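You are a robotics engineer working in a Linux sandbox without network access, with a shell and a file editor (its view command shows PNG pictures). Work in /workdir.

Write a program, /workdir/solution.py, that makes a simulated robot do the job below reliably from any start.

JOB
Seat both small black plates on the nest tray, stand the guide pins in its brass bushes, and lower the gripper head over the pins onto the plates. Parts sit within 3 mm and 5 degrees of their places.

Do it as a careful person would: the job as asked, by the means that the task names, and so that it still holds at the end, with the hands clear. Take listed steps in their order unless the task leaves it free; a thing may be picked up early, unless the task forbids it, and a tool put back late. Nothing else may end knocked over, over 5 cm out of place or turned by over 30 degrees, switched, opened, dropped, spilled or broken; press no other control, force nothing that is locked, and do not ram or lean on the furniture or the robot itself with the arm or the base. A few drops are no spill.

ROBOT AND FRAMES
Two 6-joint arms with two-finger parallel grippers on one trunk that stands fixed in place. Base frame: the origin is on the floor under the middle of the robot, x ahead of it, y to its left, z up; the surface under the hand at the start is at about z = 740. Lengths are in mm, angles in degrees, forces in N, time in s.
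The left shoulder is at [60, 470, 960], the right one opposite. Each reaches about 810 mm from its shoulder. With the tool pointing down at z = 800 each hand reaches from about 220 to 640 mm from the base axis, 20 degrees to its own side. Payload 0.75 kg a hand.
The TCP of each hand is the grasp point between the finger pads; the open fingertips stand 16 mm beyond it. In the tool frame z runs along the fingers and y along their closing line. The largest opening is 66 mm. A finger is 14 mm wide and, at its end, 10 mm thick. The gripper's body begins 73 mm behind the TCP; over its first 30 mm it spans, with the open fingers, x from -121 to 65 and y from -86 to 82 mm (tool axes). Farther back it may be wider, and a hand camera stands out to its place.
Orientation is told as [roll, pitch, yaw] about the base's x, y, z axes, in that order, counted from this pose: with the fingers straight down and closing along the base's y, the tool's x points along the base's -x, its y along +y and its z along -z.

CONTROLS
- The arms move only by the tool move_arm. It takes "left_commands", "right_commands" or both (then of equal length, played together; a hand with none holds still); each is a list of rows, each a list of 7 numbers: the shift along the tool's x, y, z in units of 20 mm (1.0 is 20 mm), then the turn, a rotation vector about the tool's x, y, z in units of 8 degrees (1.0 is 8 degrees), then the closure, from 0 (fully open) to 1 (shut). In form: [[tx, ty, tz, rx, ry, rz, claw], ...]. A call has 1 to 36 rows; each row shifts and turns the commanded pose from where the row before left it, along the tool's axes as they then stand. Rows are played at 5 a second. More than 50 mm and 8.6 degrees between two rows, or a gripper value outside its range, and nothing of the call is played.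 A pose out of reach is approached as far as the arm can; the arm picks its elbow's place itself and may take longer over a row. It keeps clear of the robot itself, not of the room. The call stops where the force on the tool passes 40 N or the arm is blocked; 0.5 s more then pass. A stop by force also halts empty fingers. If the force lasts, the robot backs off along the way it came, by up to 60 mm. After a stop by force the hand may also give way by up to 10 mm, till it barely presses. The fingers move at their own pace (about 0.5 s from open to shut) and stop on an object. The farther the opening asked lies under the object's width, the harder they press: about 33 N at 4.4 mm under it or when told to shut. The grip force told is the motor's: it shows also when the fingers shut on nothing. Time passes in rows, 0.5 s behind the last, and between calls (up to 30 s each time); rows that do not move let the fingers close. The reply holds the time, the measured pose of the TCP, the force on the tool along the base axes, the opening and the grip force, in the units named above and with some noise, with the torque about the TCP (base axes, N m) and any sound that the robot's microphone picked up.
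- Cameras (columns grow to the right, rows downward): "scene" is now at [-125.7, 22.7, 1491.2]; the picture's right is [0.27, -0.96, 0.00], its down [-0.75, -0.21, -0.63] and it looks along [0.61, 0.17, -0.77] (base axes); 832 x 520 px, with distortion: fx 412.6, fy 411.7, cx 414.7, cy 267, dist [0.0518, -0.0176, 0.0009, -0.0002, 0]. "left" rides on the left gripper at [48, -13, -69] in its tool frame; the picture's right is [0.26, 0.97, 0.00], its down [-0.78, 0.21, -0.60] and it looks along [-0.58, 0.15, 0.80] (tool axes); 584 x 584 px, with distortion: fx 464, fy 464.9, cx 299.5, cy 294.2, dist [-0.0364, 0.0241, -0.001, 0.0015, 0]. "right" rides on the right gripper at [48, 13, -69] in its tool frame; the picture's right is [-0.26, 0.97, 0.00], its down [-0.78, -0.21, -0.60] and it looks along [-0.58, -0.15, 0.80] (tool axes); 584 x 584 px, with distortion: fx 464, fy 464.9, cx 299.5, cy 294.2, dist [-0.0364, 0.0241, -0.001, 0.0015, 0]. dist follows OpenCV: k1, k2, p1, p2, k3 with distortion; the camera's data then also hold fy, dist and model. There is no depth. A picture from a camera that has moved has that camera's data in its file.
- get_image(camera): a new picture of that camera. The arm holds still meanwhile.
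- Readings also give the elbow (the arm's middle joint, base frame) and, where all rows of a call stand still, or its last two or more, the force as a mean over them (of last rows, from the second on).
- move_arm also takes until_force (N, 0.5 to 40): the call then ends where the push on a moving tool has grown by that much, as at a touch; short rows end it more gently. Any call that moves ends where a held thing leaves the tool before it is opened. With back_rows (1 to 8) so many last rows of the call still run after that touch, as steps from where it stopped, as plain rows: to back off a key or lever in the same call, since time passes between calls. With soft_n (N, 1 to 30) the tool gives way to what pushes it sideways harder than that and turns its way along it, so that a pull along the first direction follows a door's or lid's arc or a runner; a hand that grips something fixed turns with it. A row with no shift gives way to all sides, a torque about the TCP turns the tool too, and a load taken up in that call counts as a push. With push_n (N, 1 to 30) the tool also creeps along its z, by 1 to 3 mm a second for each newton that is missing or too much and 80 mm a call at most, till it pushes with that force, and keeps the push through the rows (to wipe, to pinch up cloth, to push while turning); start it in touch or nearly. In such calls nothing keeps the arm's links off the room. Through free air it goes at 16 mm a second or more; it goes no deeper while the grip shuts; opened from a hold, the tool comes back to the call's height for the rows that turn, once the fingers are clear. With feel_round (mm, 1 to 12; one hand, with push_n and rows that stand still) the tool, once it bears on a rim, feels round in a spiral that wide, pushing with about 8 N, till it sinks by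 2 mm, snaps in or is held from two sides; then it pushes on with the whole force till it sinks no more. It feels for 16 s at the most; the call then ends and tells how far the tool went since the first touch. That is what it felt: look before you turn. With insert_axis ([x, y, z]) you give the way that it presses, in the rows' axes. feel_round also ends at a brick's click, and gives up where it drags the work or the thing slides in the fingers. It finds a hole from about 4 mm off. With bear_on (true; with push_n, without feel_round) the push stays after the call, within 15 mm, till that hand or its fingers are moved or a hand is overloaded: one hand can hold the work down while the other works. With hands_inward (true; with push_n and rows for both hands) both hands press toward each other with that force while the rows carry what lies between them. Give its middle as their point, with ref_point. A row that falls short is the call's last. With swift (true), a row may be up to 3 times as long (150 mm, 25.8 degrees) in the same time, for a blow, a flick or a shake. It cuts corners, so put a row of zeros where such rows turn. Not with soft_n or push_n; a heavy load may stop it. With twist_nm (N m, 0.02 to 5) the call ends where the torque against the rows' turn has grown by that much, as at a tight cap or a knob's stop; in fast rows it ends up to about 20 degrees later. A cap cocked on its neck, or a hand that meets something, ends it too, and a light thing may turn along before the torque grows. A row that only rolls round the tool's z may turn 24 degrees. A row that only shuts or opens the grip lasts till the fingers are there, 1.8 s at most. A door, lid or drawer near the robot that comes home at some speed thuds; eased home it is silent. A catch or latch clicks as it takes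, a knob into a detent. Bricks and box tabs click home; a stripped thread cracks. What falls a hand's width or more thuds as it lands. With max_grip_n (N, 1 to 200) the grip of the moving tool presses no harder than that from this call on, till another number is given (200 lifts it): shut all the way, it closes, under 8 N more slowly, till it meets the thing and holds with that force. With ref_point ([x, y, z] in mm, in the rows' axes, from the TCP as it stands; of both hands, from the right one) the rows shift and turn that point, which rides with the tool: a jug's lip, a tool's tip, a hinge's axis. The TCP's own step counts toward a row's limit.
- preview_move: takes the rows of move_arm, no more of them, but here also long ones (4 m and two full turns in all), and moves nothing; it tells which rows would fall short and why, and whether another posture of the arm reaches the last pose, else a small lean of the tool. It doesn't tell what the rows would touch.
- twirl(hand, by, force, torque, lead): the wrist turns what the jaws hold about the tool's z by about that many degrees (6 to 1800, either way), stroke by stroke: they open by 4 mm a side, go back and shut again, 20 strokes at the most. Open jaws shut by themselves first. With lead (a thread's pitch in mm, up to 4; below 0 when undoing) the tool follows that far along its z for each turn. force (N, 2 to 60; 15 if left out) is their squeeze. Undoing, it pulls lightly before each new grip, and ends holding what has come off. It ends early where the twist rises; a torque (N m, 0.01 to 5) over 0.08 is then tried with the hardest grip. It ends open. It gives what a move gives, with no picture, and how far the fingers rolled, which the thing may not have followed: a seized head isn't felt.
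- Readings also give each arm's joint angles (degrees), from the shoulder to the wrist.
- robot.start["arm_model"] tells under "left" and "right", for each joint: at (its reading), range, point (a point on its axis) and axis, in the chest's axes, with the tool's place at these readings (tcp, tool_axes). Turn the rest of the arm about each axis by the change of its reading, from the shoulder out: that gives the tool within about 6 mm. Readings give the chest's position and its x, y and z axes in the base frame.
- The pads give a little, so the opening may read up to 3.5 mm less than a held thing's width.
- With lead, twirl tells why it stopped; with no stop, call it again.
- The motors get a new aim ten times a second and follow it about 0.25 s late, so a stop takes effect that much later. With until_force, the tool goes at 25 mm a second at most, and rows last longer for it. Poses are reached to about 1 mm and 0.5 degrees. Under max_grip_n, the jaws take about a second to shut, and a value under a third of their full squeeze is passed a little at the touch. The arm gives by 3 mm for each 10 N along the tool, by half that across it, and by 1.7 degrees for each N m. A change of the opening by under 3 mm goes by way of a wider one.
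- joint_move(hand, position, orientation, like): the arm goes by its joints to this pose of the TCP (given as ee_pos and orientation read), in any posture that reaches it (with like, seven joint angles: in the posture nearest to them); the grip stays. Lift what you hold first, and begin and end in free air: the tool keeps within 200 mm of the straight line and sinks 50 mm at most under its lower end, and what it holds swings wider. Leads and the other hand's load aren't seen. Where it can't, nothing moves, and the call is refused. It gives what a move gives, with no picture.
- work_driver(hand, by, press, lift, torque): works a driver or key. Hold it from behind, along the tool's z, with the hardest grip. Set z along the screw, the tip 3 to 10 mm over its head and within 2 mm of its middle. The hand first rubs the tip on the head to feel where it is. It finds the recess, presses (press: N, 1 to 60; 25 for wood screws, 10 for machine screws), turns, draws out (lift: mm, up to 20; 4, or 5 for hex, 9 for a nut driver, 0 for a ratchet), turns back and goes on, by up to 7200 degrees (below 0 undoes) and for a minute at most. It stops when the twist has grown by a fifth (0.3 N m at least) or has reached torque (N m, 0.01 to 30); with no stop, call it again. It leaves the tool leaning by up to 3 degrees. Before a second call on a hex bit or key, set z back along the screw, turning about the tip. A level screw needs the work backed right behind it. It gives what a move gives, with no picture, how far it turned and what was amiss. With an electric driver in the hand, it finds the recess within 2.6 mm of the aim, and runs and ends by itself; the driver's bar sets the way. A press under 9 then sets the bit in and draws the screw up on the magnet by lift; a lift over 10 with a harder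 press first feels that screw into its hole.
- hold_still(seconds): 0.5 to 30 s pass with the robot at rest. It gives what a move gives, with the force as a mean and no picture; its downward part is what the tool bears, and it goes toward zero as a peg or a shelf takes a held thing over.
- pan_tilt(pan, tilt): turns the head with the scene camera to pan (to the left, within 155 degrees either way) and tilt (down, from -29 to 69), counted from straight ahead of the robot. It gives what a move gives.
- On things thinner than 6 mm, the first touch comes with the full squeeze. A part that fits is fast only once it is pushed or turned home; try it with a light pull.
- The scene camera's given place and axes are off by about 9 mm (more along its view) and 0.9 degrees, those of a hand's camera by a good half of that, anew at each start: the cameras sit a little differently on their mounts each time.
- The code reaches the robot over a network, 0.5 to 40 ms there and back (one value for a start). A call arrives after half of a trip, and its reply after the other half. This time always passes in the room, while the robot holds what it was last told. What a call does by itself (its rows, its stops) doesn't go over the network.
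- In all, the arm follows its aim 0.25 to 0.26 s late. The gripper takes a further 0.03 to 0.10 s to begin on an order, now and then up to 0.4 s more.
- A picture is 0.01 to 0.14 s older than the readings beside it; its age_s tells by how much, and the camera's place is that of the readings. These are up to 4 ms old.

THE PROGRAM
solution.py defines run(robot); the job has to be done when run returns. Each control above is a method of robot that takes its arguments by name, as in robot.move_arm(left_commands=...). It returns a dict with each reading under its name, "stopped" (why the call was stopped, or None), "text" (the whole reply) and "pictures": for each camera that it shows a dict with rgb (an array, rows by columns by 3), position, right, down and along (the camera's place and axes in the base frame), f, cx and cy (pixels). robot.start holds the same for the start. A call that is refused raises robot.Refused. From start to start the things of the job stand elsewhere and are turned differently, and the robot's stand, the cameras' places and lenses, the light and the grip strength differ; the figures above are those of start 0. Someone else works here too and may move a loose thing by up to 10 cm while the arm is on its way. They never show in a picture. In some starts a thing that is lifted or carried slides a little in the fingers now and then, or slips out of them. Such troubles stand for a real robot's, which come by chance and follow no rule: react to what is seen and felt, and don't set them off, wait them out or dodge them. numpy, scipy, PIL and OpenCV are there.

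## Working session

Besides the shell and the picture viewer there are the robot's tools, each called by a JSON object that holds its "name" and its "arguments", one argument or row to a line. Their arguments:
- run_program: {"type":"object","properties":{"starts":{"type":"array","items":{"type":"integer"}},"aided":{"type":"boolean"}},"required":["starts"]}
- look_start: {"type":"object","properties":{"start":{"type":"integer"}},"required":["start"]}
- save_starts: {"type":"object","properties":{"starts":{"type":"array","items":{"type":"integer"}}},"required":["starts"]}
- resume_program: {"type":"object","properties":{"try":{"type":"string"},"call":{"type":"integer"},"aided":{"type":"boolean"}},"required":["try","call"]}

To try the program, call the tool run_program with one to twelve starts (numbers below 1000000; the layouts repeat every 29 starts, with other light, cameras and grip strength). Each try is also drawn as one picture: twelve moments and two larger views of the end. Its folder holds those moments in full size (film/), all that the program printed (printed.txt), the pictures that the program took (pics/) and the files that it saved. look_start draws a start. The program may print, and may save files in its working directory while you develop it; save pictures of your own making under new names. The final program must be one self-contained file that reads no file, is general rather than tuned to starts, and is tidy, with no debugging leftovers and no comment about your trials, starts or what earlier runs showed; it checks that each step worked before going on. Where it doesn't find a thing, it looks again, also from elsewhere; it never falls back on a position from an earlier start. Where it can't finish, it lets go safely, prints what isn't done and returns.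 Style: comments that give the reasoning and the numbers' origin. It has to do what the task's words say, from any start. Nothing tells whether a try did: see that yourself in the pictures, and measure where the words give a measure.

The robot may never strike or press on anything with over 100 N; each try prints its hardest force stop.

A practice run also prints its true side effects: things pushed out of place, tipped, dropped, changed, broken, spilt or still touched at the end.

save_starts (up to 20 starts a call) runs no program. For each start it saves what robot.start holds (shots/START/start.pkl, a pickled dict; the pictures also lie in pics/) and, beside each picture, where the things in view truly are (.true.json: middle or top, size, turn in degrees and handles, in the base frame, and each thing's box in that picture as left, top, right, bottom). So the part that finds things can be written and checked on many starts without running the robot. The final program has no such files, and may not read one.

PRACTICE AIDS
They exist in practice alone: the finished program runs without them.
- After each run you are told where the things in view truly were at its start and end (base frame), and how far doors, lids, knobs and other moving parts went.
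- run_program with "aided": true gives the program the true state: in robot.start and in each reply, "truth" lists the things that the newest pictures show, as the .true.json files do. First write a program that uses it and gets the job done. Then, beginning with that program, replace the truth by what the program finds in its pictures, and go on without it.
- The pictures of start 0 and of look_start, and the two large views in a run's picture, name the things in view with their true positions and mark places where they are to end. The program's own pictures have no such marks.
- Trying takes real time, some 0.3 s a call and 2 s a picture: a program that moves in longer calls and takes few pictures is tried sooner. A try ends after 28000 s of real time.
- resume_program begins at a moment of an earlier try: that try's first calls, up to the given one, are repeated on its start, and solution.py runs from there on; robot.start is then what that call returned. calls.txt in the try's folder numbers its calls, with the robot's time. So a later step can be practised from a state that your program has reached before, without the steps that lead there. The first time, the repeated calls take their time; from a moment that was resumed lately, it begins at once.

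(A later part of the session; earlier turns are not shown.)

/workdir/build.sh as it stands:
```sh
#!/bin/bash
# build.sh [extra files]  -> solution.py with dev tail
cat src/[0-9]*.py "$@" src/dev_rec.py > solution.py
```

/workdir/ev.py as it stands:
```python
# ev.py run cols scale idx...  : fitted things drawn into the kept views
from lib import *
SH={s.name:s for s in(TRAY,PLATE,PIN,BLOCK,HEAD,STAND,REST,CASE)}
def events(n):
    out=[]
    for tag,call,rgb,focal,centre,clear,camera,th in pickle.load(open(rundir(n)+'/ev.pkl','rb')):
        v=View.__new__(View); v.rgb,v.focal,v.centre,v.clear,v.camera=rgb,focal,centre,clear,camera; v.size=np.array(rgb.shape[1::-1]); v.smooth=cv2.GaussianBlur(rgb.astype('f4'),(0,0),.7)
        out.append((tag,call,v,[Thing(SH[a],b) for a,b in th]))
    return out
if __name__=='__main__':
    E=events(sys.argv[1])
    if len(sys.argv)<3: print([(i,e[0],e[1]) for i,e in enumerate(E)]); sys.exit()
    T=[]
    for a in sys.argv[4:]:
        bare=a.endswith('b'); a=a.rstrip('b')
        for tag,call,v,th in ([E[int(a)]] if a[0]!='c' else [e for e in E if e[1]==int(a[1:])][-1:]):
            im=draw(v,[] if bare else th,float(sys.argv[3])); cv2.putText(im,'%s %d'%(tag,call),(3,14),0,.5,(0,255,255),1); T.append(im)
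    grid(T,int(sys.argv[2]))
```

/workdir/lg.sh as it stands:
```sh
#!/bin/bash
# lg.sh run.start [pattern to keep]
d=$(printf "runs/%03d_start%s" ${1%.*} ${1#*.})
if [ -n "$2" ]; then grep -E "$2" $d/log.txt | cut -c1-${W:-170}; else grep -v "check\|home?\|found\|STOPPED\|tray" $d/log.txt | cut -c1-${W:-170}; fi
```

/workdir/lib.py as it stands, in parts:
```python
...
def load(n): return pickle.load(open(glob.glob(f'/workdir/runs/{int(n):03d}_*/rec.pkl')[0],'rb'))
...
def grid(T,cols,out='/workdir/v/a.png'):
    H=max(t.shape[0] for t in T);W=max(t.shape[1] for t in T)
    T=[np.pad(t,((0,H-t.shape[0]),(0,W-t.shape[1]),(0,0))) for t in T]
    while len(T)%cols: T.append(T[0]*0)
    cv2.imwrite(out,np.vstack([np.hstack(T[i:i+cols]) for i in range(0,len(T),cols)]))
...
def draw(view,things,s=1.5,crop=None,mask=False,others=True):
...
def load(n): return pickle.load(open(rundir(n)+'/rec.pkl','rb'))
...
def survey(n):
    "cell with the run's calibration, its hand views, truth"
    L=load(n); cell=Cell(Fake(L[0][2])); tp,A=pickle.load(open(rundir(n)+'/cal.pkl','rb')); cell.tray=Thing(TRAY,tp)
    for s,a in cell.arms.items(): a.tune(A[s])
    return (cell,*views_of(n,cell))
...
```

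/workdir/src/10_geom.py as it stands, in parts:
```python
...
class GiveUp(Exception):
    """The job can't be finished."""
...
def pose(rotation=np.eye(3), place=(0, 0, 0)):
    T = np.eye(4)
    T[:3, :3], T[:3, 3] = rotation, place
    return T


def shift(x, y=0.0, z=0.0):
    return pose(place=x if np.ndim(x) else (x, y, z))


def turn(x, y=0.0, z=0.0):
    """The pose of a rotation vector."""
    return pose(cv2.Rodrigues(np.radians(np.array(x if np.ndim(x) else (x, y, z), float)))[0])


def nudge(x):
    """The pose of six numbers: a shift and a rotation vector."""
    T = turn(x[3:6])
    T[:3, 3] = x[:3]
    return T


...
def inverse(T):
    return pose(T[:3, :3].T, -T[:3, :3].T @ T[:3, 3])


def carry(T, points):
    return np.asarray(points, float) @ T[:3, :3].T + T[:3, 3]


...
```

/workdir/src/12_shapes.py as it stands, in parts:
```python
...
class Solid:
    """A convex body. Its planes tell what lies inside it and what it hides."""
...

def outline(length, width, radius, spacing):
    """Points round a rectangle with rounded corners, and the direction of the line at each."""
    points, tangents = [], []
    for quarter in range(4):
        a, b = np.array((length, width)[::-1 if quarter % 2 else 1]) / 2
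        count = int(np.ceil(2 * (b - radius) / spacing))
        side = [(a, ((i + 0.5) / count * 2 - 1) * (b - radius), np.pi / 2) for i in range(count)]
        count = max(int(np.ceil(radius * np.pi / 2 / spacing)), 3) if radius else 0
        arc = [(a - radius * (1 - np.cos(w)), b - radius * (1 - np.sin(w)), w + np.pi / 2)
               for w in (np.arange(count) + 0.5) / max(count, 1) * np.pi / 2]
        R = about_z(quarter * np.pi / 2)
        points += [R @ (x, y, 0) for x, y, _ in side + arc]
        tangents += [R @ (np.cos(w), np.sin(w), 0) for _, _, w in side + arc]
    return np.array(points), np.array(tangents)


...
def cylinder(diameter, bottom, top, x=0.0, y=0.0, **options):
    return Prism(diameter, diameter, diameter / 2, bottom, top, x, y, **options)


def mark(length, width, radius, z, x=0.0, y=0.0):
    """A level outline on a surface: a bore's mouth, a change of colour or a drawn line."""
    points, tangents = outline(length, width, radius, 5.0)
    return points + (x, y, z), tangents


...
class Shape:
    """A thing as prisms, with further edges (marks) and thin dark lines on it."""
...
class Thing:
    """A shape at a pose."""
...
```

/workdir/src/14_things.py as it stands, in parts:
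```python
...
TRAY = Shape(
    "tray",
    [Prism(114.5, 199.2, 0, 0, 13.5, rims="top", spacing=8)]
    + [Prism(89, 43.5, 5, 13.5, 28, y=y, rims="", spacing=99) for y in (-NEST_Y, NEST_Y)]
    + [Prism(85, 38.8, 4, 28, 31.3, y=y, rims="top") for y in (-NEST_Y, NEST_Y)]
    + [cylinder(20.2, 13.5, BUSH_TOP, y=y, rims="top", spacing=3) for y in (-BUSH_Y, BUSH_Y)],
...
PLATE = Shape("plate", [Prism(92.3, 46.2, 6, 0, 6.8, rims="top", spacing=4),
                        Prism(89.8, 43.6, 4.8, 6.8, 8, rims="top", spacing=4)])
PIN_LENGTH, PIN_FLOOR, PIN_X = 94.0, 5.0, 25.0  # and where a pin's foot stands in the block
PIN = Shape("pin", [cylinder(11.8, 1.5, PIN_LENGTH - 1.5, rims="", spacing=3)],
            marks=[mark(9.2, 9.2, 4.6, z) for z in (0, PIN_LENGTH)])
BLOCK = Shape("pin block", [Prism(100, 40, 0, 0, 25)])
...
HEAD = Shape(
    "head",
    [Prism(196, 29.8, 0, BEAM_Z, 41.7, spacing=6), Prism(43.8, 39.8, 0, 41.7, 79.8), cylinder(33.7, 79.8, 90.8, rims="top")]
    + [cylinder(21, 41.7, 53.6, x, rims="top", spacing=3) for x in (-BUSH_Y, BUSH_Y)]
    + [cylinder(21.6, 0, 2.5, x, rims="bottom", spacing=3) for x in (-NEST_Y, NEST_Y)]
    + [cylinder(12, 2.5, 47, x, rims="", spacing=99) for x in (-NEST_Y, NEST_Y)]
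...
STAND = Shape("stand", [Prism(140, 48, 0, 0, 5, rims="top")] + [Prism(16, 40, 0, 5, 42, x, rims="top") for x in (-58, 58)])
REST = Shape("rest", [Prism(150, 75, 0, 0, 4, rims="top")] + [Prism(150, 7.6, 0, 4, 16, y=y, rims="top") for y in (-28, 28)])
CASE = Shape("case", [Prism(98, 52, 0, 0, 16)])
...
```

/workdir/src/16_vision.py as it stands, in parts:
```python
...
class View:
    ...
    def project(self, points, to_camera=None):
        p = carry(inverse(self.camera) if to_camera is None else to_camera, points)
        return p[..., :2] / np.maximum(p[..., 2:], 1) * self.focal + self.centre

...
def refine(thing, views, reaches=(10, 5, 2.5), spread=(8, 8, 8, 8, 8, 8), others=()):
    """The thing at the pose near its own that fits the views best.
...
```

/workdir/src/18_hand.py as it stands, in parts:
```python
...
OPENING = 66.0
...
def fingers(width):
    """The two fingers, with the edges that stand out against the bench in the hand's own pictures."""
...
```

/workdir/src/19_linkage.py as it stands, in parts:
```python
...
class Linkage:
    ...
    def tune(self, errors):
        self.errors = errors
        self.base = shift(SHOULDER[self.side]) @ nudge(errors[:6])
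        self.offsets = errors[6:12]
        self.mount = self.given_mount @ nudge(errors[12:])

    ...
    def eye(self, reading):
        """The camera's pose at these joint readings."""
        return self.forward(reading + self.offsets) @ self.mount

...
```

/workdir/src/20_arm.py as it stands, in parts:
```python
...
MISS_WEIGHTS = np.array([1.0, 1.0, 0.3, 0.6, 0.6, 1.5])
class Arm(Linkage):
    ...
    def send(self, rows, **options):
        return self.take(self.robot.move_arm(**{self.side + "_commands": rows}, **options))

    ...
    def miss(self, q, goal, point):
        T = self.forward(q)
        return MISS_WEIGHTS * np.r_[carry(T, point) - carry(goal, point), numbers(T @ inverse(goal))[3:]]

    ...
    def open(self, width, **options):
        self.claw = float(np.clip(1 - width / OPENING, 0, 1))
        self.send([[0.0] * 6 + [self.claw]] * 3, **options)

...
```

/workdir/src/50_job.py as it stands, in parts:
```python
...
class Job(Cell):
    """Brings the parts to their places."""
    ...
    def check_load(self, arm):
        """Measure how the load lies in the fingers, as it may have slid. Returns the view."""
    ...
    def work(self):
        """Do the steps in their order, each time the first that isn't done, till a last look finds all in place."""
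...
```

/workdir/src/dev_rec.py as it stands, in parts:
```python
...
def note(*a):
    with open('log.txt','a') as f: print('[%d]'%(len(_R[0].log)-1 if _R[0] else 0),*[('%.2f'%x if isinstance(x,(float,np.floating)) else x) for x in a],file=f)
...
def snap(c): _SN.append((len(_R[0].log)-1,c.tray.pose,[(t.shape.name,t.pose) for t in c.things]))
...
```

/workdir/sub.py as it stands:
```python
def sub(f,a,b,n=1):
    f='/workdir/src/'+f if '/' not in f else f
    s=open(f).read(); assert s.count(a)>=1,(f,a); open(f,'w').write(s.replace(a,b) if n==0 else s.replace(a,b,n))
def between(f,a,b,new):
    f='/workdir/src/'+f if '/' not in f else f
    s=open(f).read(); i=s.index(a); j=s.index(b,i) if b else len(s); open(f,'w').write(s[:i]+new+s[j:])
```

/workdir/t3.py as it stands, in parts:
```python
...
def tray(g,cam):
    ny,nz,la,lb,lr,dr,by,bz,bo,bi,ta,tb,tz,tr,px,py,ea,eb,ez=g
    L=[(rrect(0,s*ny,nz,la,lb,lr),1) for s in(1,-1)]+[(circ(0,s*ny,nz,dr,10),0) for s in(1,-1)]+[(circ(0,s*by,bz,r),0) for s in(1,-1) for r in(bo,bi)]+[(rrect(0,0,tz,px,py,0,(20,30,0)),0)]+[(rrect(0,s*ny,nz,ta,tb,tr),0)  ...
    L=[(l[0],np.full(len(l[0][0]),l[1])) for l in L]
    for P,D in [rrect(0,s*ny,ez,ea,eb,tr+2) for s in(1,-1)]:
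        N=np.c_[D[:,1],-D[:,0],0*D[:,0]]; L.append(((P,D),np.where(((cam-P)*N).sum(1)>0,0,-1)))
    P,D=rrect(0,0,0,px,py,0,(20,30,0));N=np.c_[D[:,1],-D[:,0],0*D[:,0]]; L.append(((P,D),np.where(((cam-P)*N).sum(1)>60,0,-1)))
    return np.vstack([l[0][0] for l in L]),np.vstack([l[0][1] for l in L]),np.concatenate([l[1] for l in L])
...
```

View /workdir/v/a.png

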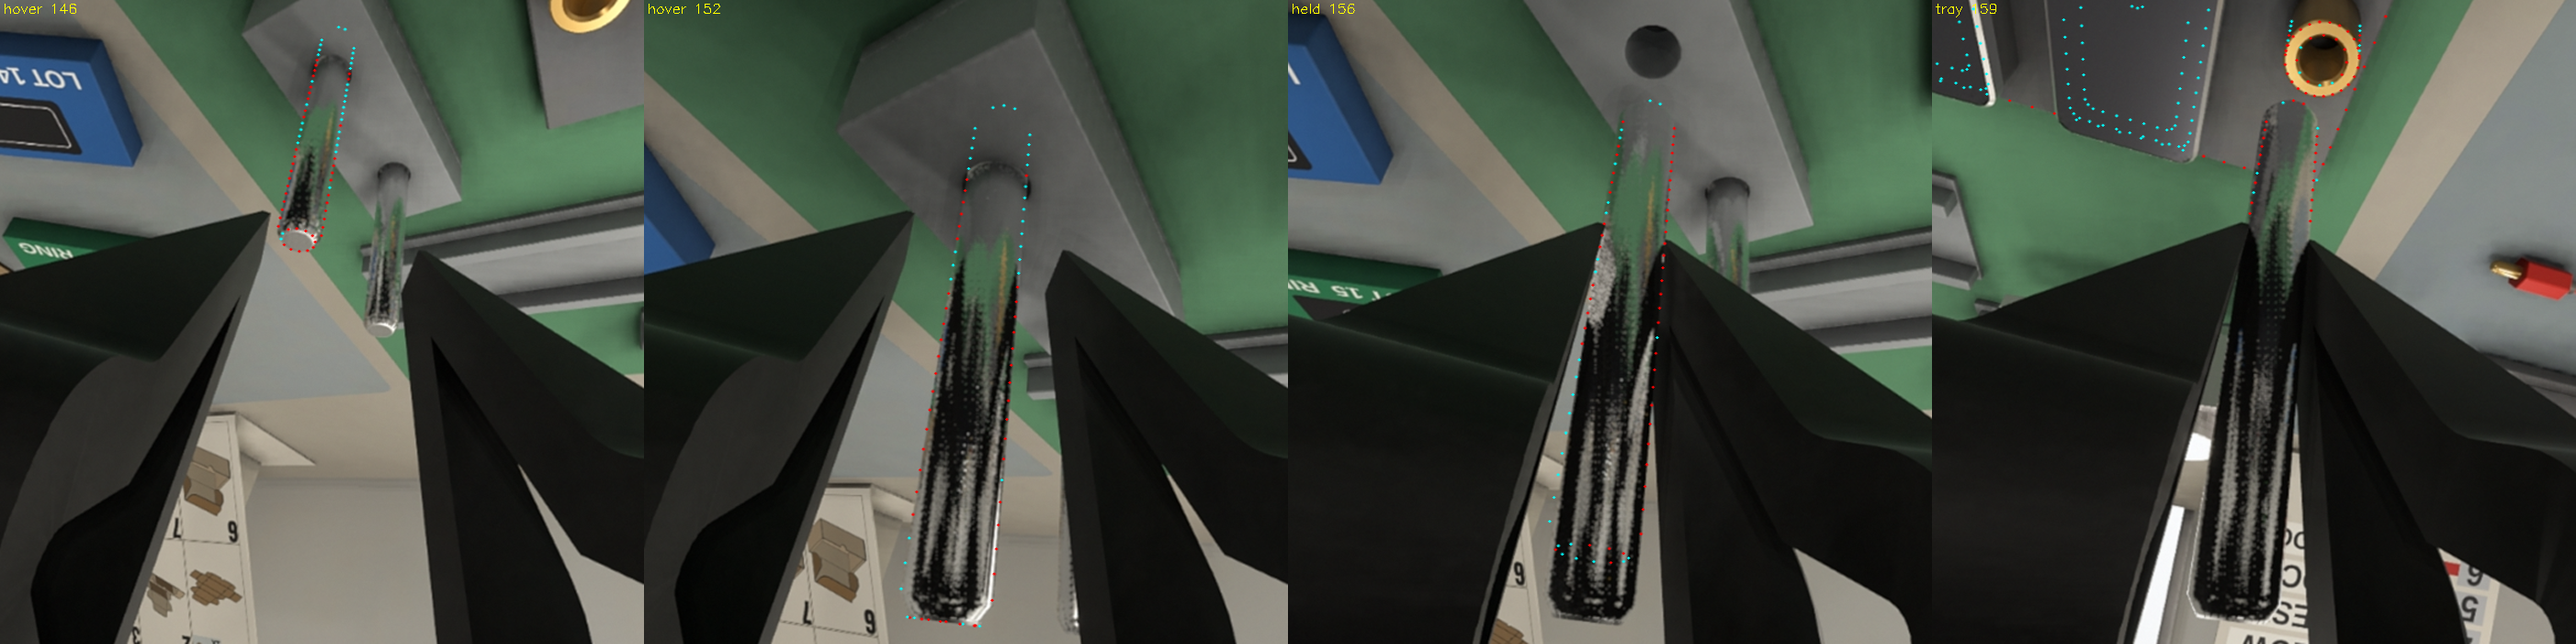

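```bash
cd /workdir && cat > resume_tail.py <<'E'


# ---- DEV resume harness
import pickle as _pk, glob as _gl
def resumed(robot):
    d=_gl.glob('/workdir/runs/%03d_start%s'%(int(RESUME[0].split('.')[0]),RESUME[0].split('.')[1]))[0]
    job=Job(robot); tp,A=_pk.load(open(d+'/cal.pkl','rb'))
    for s,a in job.arms.items(): a.tune(A[s]); a.claw=float(np.clip(1-a.width/OPENING,0,1))
    S={s.name:s for s in (TRAY,PLATE,PIN,HEAD,BLOCK,CASE,REST,STAND)}
    c,tp,TH=[s for s in _pk.load(open(d+'/snap.pkl','rb')) if s[0]<=RESUME[1]][-1]
    job.tray=Thing(TRAY,tp); job.things=[Thing(S[k],T) for k,T in TH]
    return job
def run(robot):
    job=resumed(robot)
    try:
        job.work(); print('done')
    except (GiveUp,Mishap) as e: print('stopped',e)
E
cat > rs.sh <<'E'
#!/bin/bash
# rs.sh run.start call [extra.py] : build solution that resumes from a snapshot
echo "RESUME=('$1',$2)" > /tmp/_r.py; shift; shift
./build.sh /tmp/_r.py resume_tail.py "$@"
E
chmod +x rs.sh
cat > exp_feel.py <<'E'
OFFS=[(2.5,0),(-1.5,2),(5,2),(-4,-5)]
_lower=Job.lower
def lower(self,arm,goal,heights):
    S=arm.load.shape
    if S is HEAD: raise GiveUp('enough')
    o=OFFS.pop(0) if OFFS else (0,0)
    off=_lower(self,arm,shift(*o,0)@goal,heights)
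    tool=goal@inverse(arm.load.pose); point=arm.load.pose[:3,3]
    note('BEFORE',o,arm.miss(arm.q,tool,point)/MISS_WEIGHTS)
    r=arm.send([[0.0]*6+[arm.claw]]*3,push_n=5,feel_round=4 if S is PLATE else 9,insert_axis=[float(v) for v in -arm.tool[2,:3]])
    arm.wound=np.zeros(6)
    note('FELT',r['stopped'],[l for l in r['text'].split('\n') if ':' not in l[:24] or 'feel' in l or 'felt' in l or 'time' in l],arm.miss(arm.q,tool,point)/MISS_WEIGHTS,arm.force)
    self.check_load(arm); tool=goal@inverse(arm.load.pose); point=arm.load.pose[:3,3]
    note('NOW',arm.miss(arm.q,tool,point)/MISS_WEIGHTS)
    return carry(arm.tool, point) - carry(tool, point)
Job.lower=lower
E
./rs.sh 24.0 73 exp_feel.py; ./lg.sh 24.0 PLAN | head -2
```

```text
[72] PLAN plate 1 3.03 ('left', 46, 32, 58)
[102] PLAN plate 0 1.25 ('left', 46, 24, 62)
```

{"name": "resume_program", "arguments": {
  "try": "024_start0",
  "call": 73,
  "aided": true
}}

```text
start 0: the program ran to its end; ended at 464 s after 158 calls; force stops 0; side effects: teach head is still touched; picture: runs/025_start0/film.png
truly, at the start (base frame, mm): small black plate middle [563.0, 62.0, 744.0], turned -99.0 degrees; guide pin middle [277.0, 21.0, 792.0], turned -91.0 degrees; small black plate middle [345.0, -114.0, 752.0], turned -159.0 degrees; guide pin middle [327.0, 20.0, 792.0], turned -91.0 degrees; gripper head middle [567.0, 254.0, 793.0], turned 59.0 degrees; red plug middle [392.0, 401.0, 746.0], turned -90.0 degrees; nest tray middle [315.0, 190.0, 757.0], turned -90.0 degrees; blue plug middle [324.0, 401.0, 746.0], turned -90.0 degrees; parking stand middle [556.0, 193.0, 761.0], turned -90.0 degrees; pin block middle [302.0, 21.0, 752.0], turned -91.0 degrees; case middle [301.0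, -176.0, 748.0], turned -106.0 degrees; yellow plug middle [256.0, 401.0, 746.0], turned -90.0 degrees; red plug middle [426.0, 491.0, 746.0], turned -90.0 degrees; blue plug middle [358.0, 491.0, 746.0], turned -90.0 degrees; yellow plug middle [290.0, 491.0, 746.0], turned -90.0 degrees; ribbed rest middle [455.0, 65.0, 748.0], turned -90.0 degrees
truly, at the end (base frame, mm): small black plate middle [315.0, 222.0, 772.0], turned 90.0 degrees; guide pin middle [315.0, 274.0, 801.0], turned -90.0 degrees; small black plate middle [315.0, 158.0, 772.0], turned 90.0 degrees; guide pin middle [315.0, 106.0, 801.0], turned -92.0 degrees; gripper head middle [316.0, 191.0, 889.0], turned -90.0 degrees; nest tray middle [315.0, 190.0, 757.0], turned -90.0 degrees; pin block middle [302.0, 23.0, 752.0], turned -92.0 degrees; ribbed rest middle [455.0, 65.0, 748.0], turned -90.0 degrees; blue plug middle [324.0, 401.0, 746.0], turned -90.0 degrees; yellow plug middle [256.0, 401.0, 746.0], turned -90.0 degrees; red plug middle [392.0, 401.0, 746.0], turned -90.0 degrees; parking stand middle [556.0, 194.0, 761.0], turned -90.0 degrees; brown mailer right front ear middle [280.0, -565.0, 741.0], turned to -0.0 degrees (shut 90.0, open 0.0); brown mailer middle [353.0, -465.0, 741.0], turned -90.0 degrees; brown mailer right outer wall middle [353.0, -578.0, 741.0], turned to -0.0 degrees (shut 90.0, open 0.0); brown mailer front wall middle [279.0, -465.0, 741.0], turned to 0.0 degrees (shut 90.0, open 0.0)
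truly, parts that move: brown mailer right outer wall turns from 90 (shut) to 0 (open) degrees: -0 at the start, -0 to -0 on the way, -0 at the end; brown mailer right front ear turns from 90 (shut) to 0 (open) degrees: -0 at the start, -0 to -0 on the way, -0 at the end; brown mailer front wall turns from 90 (shut) to 0 (open) degrees: 0 at the start, 0 to 0 on the way, 0 at the end; brown mailer right wall top turns from 90 (shut) to 0 (open) degrees: -0 at the start, -0 to -0 on the way, -0 at the end; brown mailer right back ear turns from 90 (shut) to 0 (open) degrees: 0 at the start, 0 to 0 on the way, 0 at the end; brown mailer back wall turns from 90 (shut) to 0 (open) degrees: -0 at the start, -0 to -0 on the way, -0 at the end; brown mailer right inner wall turns from 90 (shut) to 0 (open) degrees: -0 at the start, -0 to -0 on the way, -0 at the end; brown mailer left front ear turns from 90 (shut) to 0 (open) degrees: -0 at the start, -0 to -0 on the way, -0 at the end
stopped enough
calls 159 pics 28 cpu 38
```

```bash
cd /workdir && W=420 ./lg.sh 25.0 "BEFORE|FELT|NOW|after|held"
```

```text
[17] held 0.84 0.84 102 w 44.70 [ 0.3  0.1 -1.   0.5  0.   0.7] [ 350.5 -112.5  801.7] ([346.0, -112.0, 803.0], -160.0, 22)
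[22] held 0.82 0.82 100 w 44.70 [ 0.1 -0.  -0.  -0.   0.   0. ] [320.8 156.4 791.6] ([317.0, 157.0, 792.0], 90.0, 0)
[26] BEFORE (2.5, 0) [ 3.4 -0.2  1.4 -0.3 -0.1 -0. ]
[27] FELT None ['time_s: 247.1', "left joints allow a turn about the tool's z of: [20.0, -320.0]", 'the left tool went since the first touch: [-4.1, -0.1, -1.5]'] [-0.7  0.  -0.2 -0.2 -0.4 -0.8] [3.9 2.5 8. ]
[29] held 0.87 0.87 98 w 44.70 [ 0.4  0.1 -0.4 -0.  -0.4 -0.8] [318.8 157.1 771.5] ([315.0, 158.0, 772.0], 90.0, 0)
[29] NOW [-0.3  0.   0.1  0.1  0.1  0. ]
[33] after 0.93 103 [-0.7 -0.2 -0.3] tilt 0.11 True ([315.0, 158.0, 772.0], 90.0, 0)
[49] held 0.93 0.93 118 w 45.20 [ 0.7 -0.1  0.4  0.3 -0.  -0.1] [567.8  61.7 789.5] ([564.0, 63.0, 790.0], -98.0, 0)
[54] held 0.89 0.89 118 w 45.20 [-0.1  0.  -0.   0.1 -0.   0.1] [322.1 221.9 793.4] ([318.0, 222.0, 794.0], 90.0, 1)
[64] BEFORE (-1.5, 2) [ 0.3 -0.3  0.5 -0.3 -0.5 -0.1]
[65] FELT None ['time_s: 312.1', "left joints allow a turn about the tool's z of: [190.0, -150.0]", 'the left tool went since the first touch: [0.7, 0.1, -0.9]'] [-0.  -0.4 -0.8 -0.2  0.7  0.3] [-3.2 -2.5  3.8]
[67] held 0.93 0.93 118 w 45.30 [ 0.5 -0.  -0.7 -0.  -0.5  0.3] [319.3 221.5 772. ] ([315.0, 222.0, 772.0], 90.0, 0)
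[67] NOW [ 0.1 -0.1  0.  -0.2  0.1 -0. ]
[71] after 0.94 104 [-0.   0.1 -0.1] tilt 0.29 True ([315.0, 222.0, 772.0], 90.0, 0)
[88] held 0.75 0.75 31 w 11.10 [ 1.7  0.1 -0.5 -0.4  0.3 -0. ] [280.6  21.3 833.8] ([277.0, 22.0, 835.0], -91.0, 1)
[91] held 0.74 0.74 18 w 11.10 [-0.1  0.2  1.   0.4  0.5 -0. ] [320.3 274.3 851.7] ([316.0, 275.0, 853.0], -90.0, 1)
[99] BEFORE (5, 2) [ 5.9  1.9 18.3 -0.2 -0.3  0.1]
[100] STOPPED row 3 (left hand): it sank and bears again, or is held from two 
[100] FELT stopped in row 3 (left hand): it sank and bears again, or is held from two sides; the commanded pose is now the measured one ['time_s: 367.8', "left joints allow a turn about the tool's z of: [210.0, -140.0]", 'the left tool went since the first touch: [-5.9, -1.1, -19.9]', 'stopped in row 3 (left hand): it sank and bears again, or is held from two sides; the commanded pose is now the measured one'] [-0.3 
[102] held 0.39 0.65 32 w 11.10 [ 0.7 -0.3  1.7 -2.1 -4.3  0.1] [318.2 274.  797.7] ([315.0, 274.0, 801.0], -90.0, 1)
[102] NOW [ 2.6  1.5 -3.2  1.3 -4.1 -0.3]
[106] after 0.88 60 [0.1 0.1 0.9] tilt 0.17 True ([315.0, 274.0, 801.0], -90.0, 0)
[118] held 0.84 0.84 39 w 11.40 [ 2.7 -0.2 -0.9  0.2  0.7  0. ] [329.7  19.9 834.6] ([327.0, 21.0, 834.0], -93.0, 0)
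[121] held 0.84 0.84 39 w 11.40 [ 0.1 -0.   0.1  0.1  0.2 -0. ] [320.3 106.9 851.8] ([317.0, 108.0, 851.0], -91.0, 1)
[132] BEFORE (-4, -5) [-6.5 -1.6 19.5  0.4  0.5  0. ]
[133] STOPPED row 3 (left hand): it sank and bears again, or is held from two 
[133] FELT stopped in row 3 (left hand): it sank and bears again, or is held from two sides; the commanded pose is now the measured one ['time_s: 419.9', "left joints allow a turn about the tool's z of: [220.0, -120.0]", 'the left tool went since the first touch: [5.1, 3.0, -20.0]', 'stopped in row 3 (left hand): it sank and bears again, or is held from two sides; the commanded pose is now the measured one'] [-0.4  0
[135] held 0.56 0.56 38 w 11.40 [-1.   0.1  1.1 -0.1  2.4  0. ] [319.2 105.5 799.9] ([316.0, 106.0, 801.0], -92.0, 1)
[135] NOW [-2.2 -0.2 -1.3 -0.2  2.9 -0.2]
[140] after 0.85 60 [-0.2 -0.   1.4] tilt 0.18 True ([315.0, 106.0, 801.0], -92.0, 0)
[153] held 0.80 0.80 132 w 40.10 [ 0.   0.1 -0.2 -0.  -0.   0. ] [568.6 253.3 837.7] ([564.0, 254.0, 838.0], 59.0, 1)
[158] held 0.69 0.69 132 w 40.10 [-0.  -0.  -0.   0.3  0.1 -0.1] [319.9 190.3 888.8] ([316.0, 191.0, 889.0], -90.0, 1)
```

```bash
cd /workdir && cat > /tmp/e.py <<'E'
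from sub import *
sub('12_shapes.py','''def mark(length, width, radius, z, x=0.0, y=0.0):''','''def mark(length, width, radius, z, x=0.0, y=0.0, spacing=5.0):''')
sub('12_shapes.py','''outline(length, width, radius, 5.0)''','''outline(length, width, radius, spacing)''')
E
python /tmp/e.py; cat > t40.py <<'E'
from ev import *
def mk(sp,rim):
    return Shape("pin", [cylinder(11.8, 1.5, PIN_LENGTH - 1.5, rims="", spacing=3)],
            marks=[mark(9.2, 9.2, 4.6, z,spacing=sp) for z in (0, PIN_LENGTH)]+([mark(11.8,11.8,5.9,z,spacing=rim) for z in(1.5,92.5)] if rim else []))
D=[]
for n in ['23.1','23.2','23.3','23.5','24.0','24.6','24.7','24.8','24.11','24.12','25.0']:
    prev=None
    for tag,call,v,th in events(n):
        if tag=='hover': prev=None
        if tag=='held' and th[0].shape is PIN:
            if prev is None: prev=th[0].pose; k=0
            if n=='24.7' and call==156: prev=inverse(nudge([3.7,0.1,7.5,-1.4,-5.3,0.6]))@prev
            k+=1
            if k<=2: D.append((n,call,v,prev))
pickle.dump(D,open('/tmp/D.pkl','wb'))
hand=[Thing(fingers(11.2)[0],np.eye(4))]
for sp,rim in((5,0),(1.3,0),(1.3,2.5)):
    S=mk(sp,rim); out=[];t=[]
    for n,call,v,T in D:
        f=lambda T: refine(Thing(S,T),[v],(24,12,6,3),(4,.8,4,1.5,5,1.5),hand)
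        a=f(T); down=np.array([0,0,1.])
        G=[f(shift(s*down)@shift(0,0,8)@turn(0,tilt,0)@shift(0,0,-8)@T) for tilt in(0,10,-10,22,-22) for s in(0,8,16,26)]
        foot=lambda P:max(carry(P,[(0,0,0),(0,0,94)]),key=lambda e:e[2])
        wrong=[g.score for g in G if np.linalg.norm(foot(g.pose)-foot(a.pose))>5]
        out.append((a.score,max(wrong,default=0),np.linalg.norm(foot(a.pose)-foot(T)),a.support))
    out=np.array(out); print(sp,rim,len(out),'score',np.percentile(out[:,0],[0,10,50]),'wrong',np.percentile(out[:,1],[50,90,100]),'margin',np.sort(out[:,0]-out[:,1])[:6],'drift',np.percentile(out[:,2],[50,75,90,100]))
E
python t40.py
```

```text
5 0 44 score [0.48 0.61 0.71] wrong [0.68 0.77 0.81] margin [-0.16 -0.1  -0.08 -0.07 -0.06 -0.06] drift [0.7  1.02 1.55 2.82]
1.3 0 44 score [0.49 0.58 0.7 ] wrong [0.65 0.74 0.81] margin [-0.11 -0.09 -0.06 -0.05 -0.04 -0.03] drift [0.92 1.39 2.23 3.03]
1.3 2.5 44 score [0.38 0.53 0.69] wrong [0.63 0.72 0.75] margin [-0.16 -0.15 -0.12 -0.11 -0.07 -0.07] drift [1.12 1.68 2.18 7.38]
```

```bash
cd /workdir && cat > t41.py <<'E'
from ev import *
D=pickle.load(open('/tmp/D.pkl','rb'))
T=[]
for n,call,v,P in D[1::3]:
    im=draw(v,[],1.0)
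    for p in v.project(carry(P,PIN.points)): cv2.circle(im,tuple(np.round(p).astype(int)),1,(0,0,255),-1)
    im=im[20:,190:350].copy(); cv2.putText(im,'%s %d'%(n,call),(3,14),0,.5,(0,255,255),1); T.append(im)
grid(T,15)
E
python t41.py
```

```text
(no output)
```

View /workdir/v/a.png

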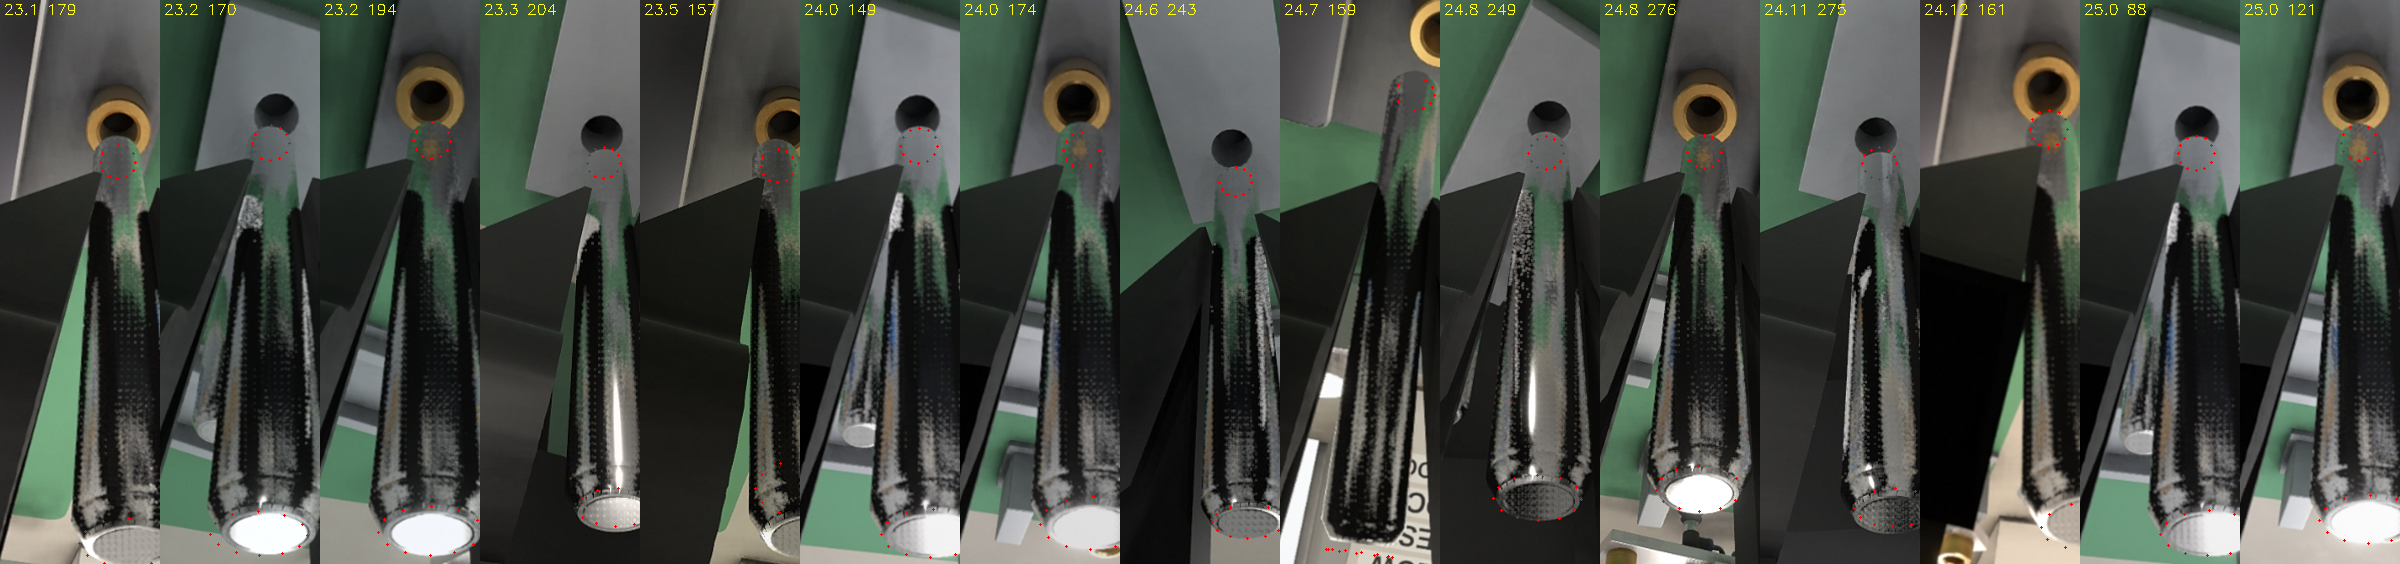

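```bash
cd /workdir && cat > t42.py <<'E'
from ev import *
T=[]
for tag,call,v,th in events('23.6'):
    if th[0].shape is PIN and call in(143,158,189,196,202,212,233):
        T.append(draw(v,th[:1],2.2,crop=25)); P=v.project(carry(th[0].pose,PIN.cloud)); a=np.maximum(P.min(0)-25,0).astype(int); b=(P.max(0)+25).astype(int)
        T[-1]=cv2.resize(v.rgb[a[1]:b[1],a[0]:b[0],::-1],None,fx=2.2,fy=2.2,interpolation=cv2.INTER_CUBIC)
grid(T,7)
E
python t42.py
```

```text
(no output)
```

View /workdir/v/a.png

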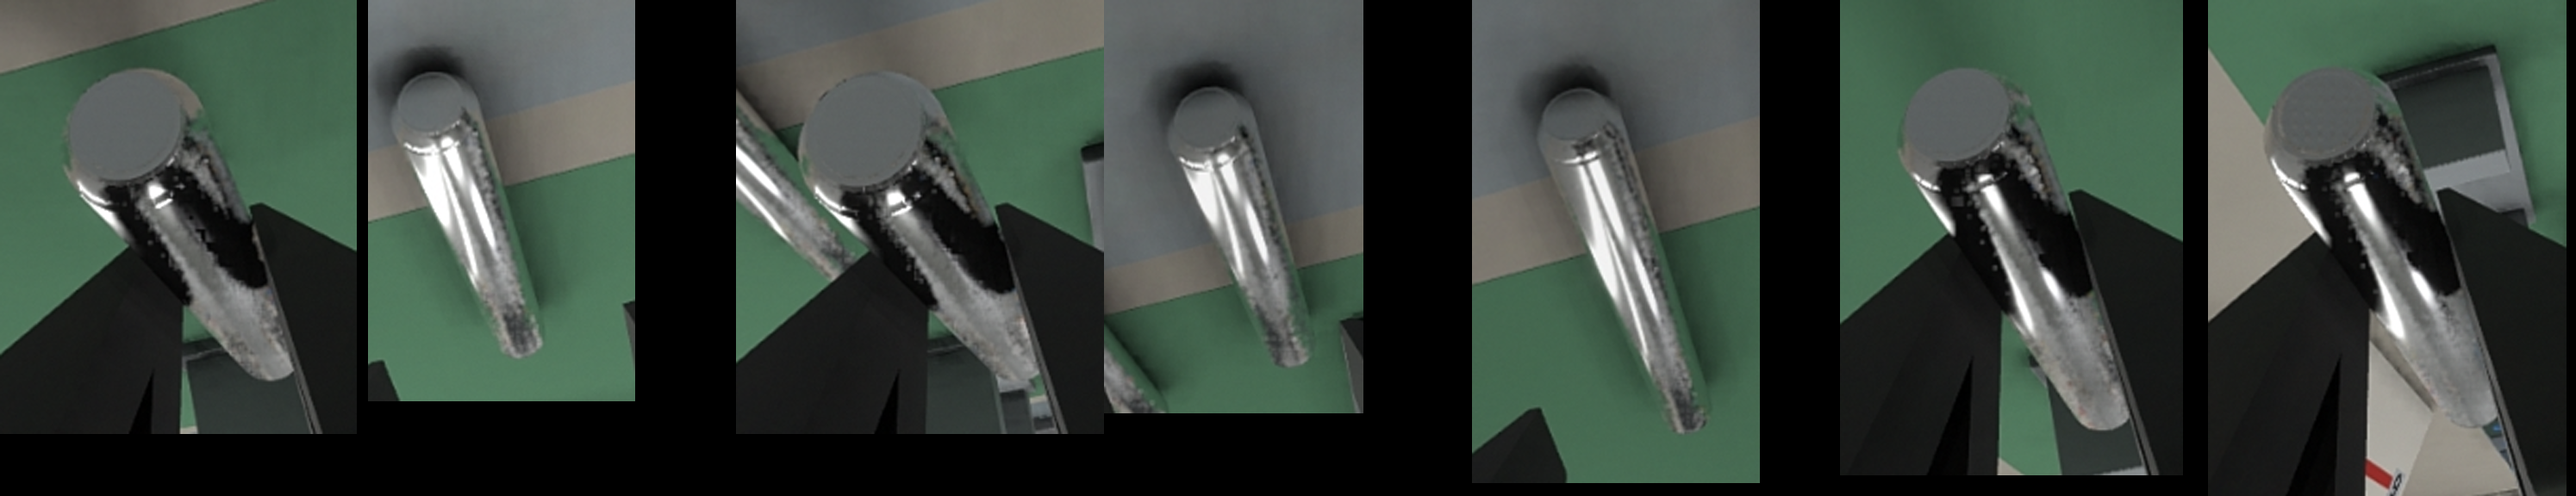

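```bash
cd /workdir && cat > t43.py <<'E'
from ev import *
for tag,call,v,th in events('23.6'):
    if th[0].shape is PIN and call in(139,143,185,189) and tag=='held': print(call,[np.linalg.norm(carry(th[0].pose,(0,0,z))-v.camera[:3,3]).round() for z in(0,94)])
D=pickle.load(open('/tmp/D.pkl','rb'))
hand=[Thing(fingers(11.2)[0],np.eye(4))]
class Cone(Solid): pass
def mk(face,taper,dia=12.0,sp=1.5,rim=2.5):
    ends=[Solid([(d/2*np.cos(w),d/2*np.sin(w),z) for d,z in((face,a),(dia,b)) for w in np.arange(12)*np.pi/6]) for a,b in((0,taper),(94,94-taper))]
    return Shape("pin", [cylinder(dia, taper, PIN_LENGTH - taper, rims="", spacing=3)]+ends,
            marks=[mark(face,face,face/2, z,spacing=sp) for z in (0, PIN_LENGTH)]+([mark(dia,dia,dia/2,z,spacing=rim) for z in(taper,94-taper)] if rim else []))
if __name__=='__main__':
  for face in(7.6,8.0,8.4,8.8):
    for taper in(2.5,3,3.5,4):
        S=mk(face,taper); r=[refine(Thing(S,T),[v],(12,6,3),(2,.8,2,1.5,2,1.5),hand) for n,c,v,T in D[::2]]
        print(face,taper,'%.3f'%np.mean([x.score for x in r]),np.mean([carry(x.pose,(0,0,47))-carry(d[3],(0,0,47)) for x,d in zip(r,D[::2])],0))
E
python t43.py
```

```text
139 [np.float64(157.0), np.float64(69.0)]
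143 [np.float64(157.0), np.float64(68.0)]
185 [np.float64(156.0), np.float64(67.0)]
189 [np.float64(155.0), np.float64(66.0)]
7.6 2.5 0.672 [-0.07 -0.   -0.22]
7.6 3 0.672 [-0.05 -0.01 -0.13]
7.6 3.5 0.663 [ 0.04 -0.04 -0.08]
7.6 4 0.669 [-0.05 -0.02  0.08]
8.0 2.5 0.698 [-0.11  0.01 -0.28]
8.0 3 0.685 [ 0.03 -0.02 -0.17]
8.0 3.5 0.694 [-0.07  0.02 -0.02]
8.0 4 0.675 [ 0.06 -0.03 -0.09]
8.4 2.5 0.654 [-0.17  0.02 -0.14]
8.4 3 0.666 [-0.26  0.06  0.01]
8.4 3.5 0.666 [-0.04 -0.01  0.02]
8.4 4 0.636 [-0.17  0.05  0.13]
8.8 2.5 0.671 [-0.31  0.09 -0.01]
8.8 3 0.698 [-0.06 -0.01 -0.04]
8.8 3.5 0.678 [-0.01 -0.02  0.01]
8.8 4 0.669 [-0.11  0.    0.13]
```

```bash
cd /workdir && cat > t44.py <<'E'
from lib import *
T=[]
for n,c in(('23.6',(596,-134,746)),('24.7',(365,200,746))):
    cell,V,tr=survey(n); tt=[t for t in tr if t['name']=='nest tray'][0]['centre']; c=np.array(c)+np.r_[cell.tray.pose[:2,3]-tt[:2],0]
    for v in V[21:]:
        d=np.linalg.norm(v.camera[:3,3]-c); p=v.project(c); r=int(62*464/d)
        if 230<d<420 and (p>r*.8).all() and (p<584-r*.8).all() and (inverse(v.camera)@np.r_[c,1])[2]>0:
            im=cv2.getRectSubPix(v.rgb[...,::-1].copy(),(2*r,2*r),tuple(map(float,p))); T.append(cv2.resize(im,(420,420),interpolation=cv2.INTER_CUBIC))
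print(len(T)); grid(T[3:6]+T[-3:],6)
E
python t44.py
```

```text
12
```

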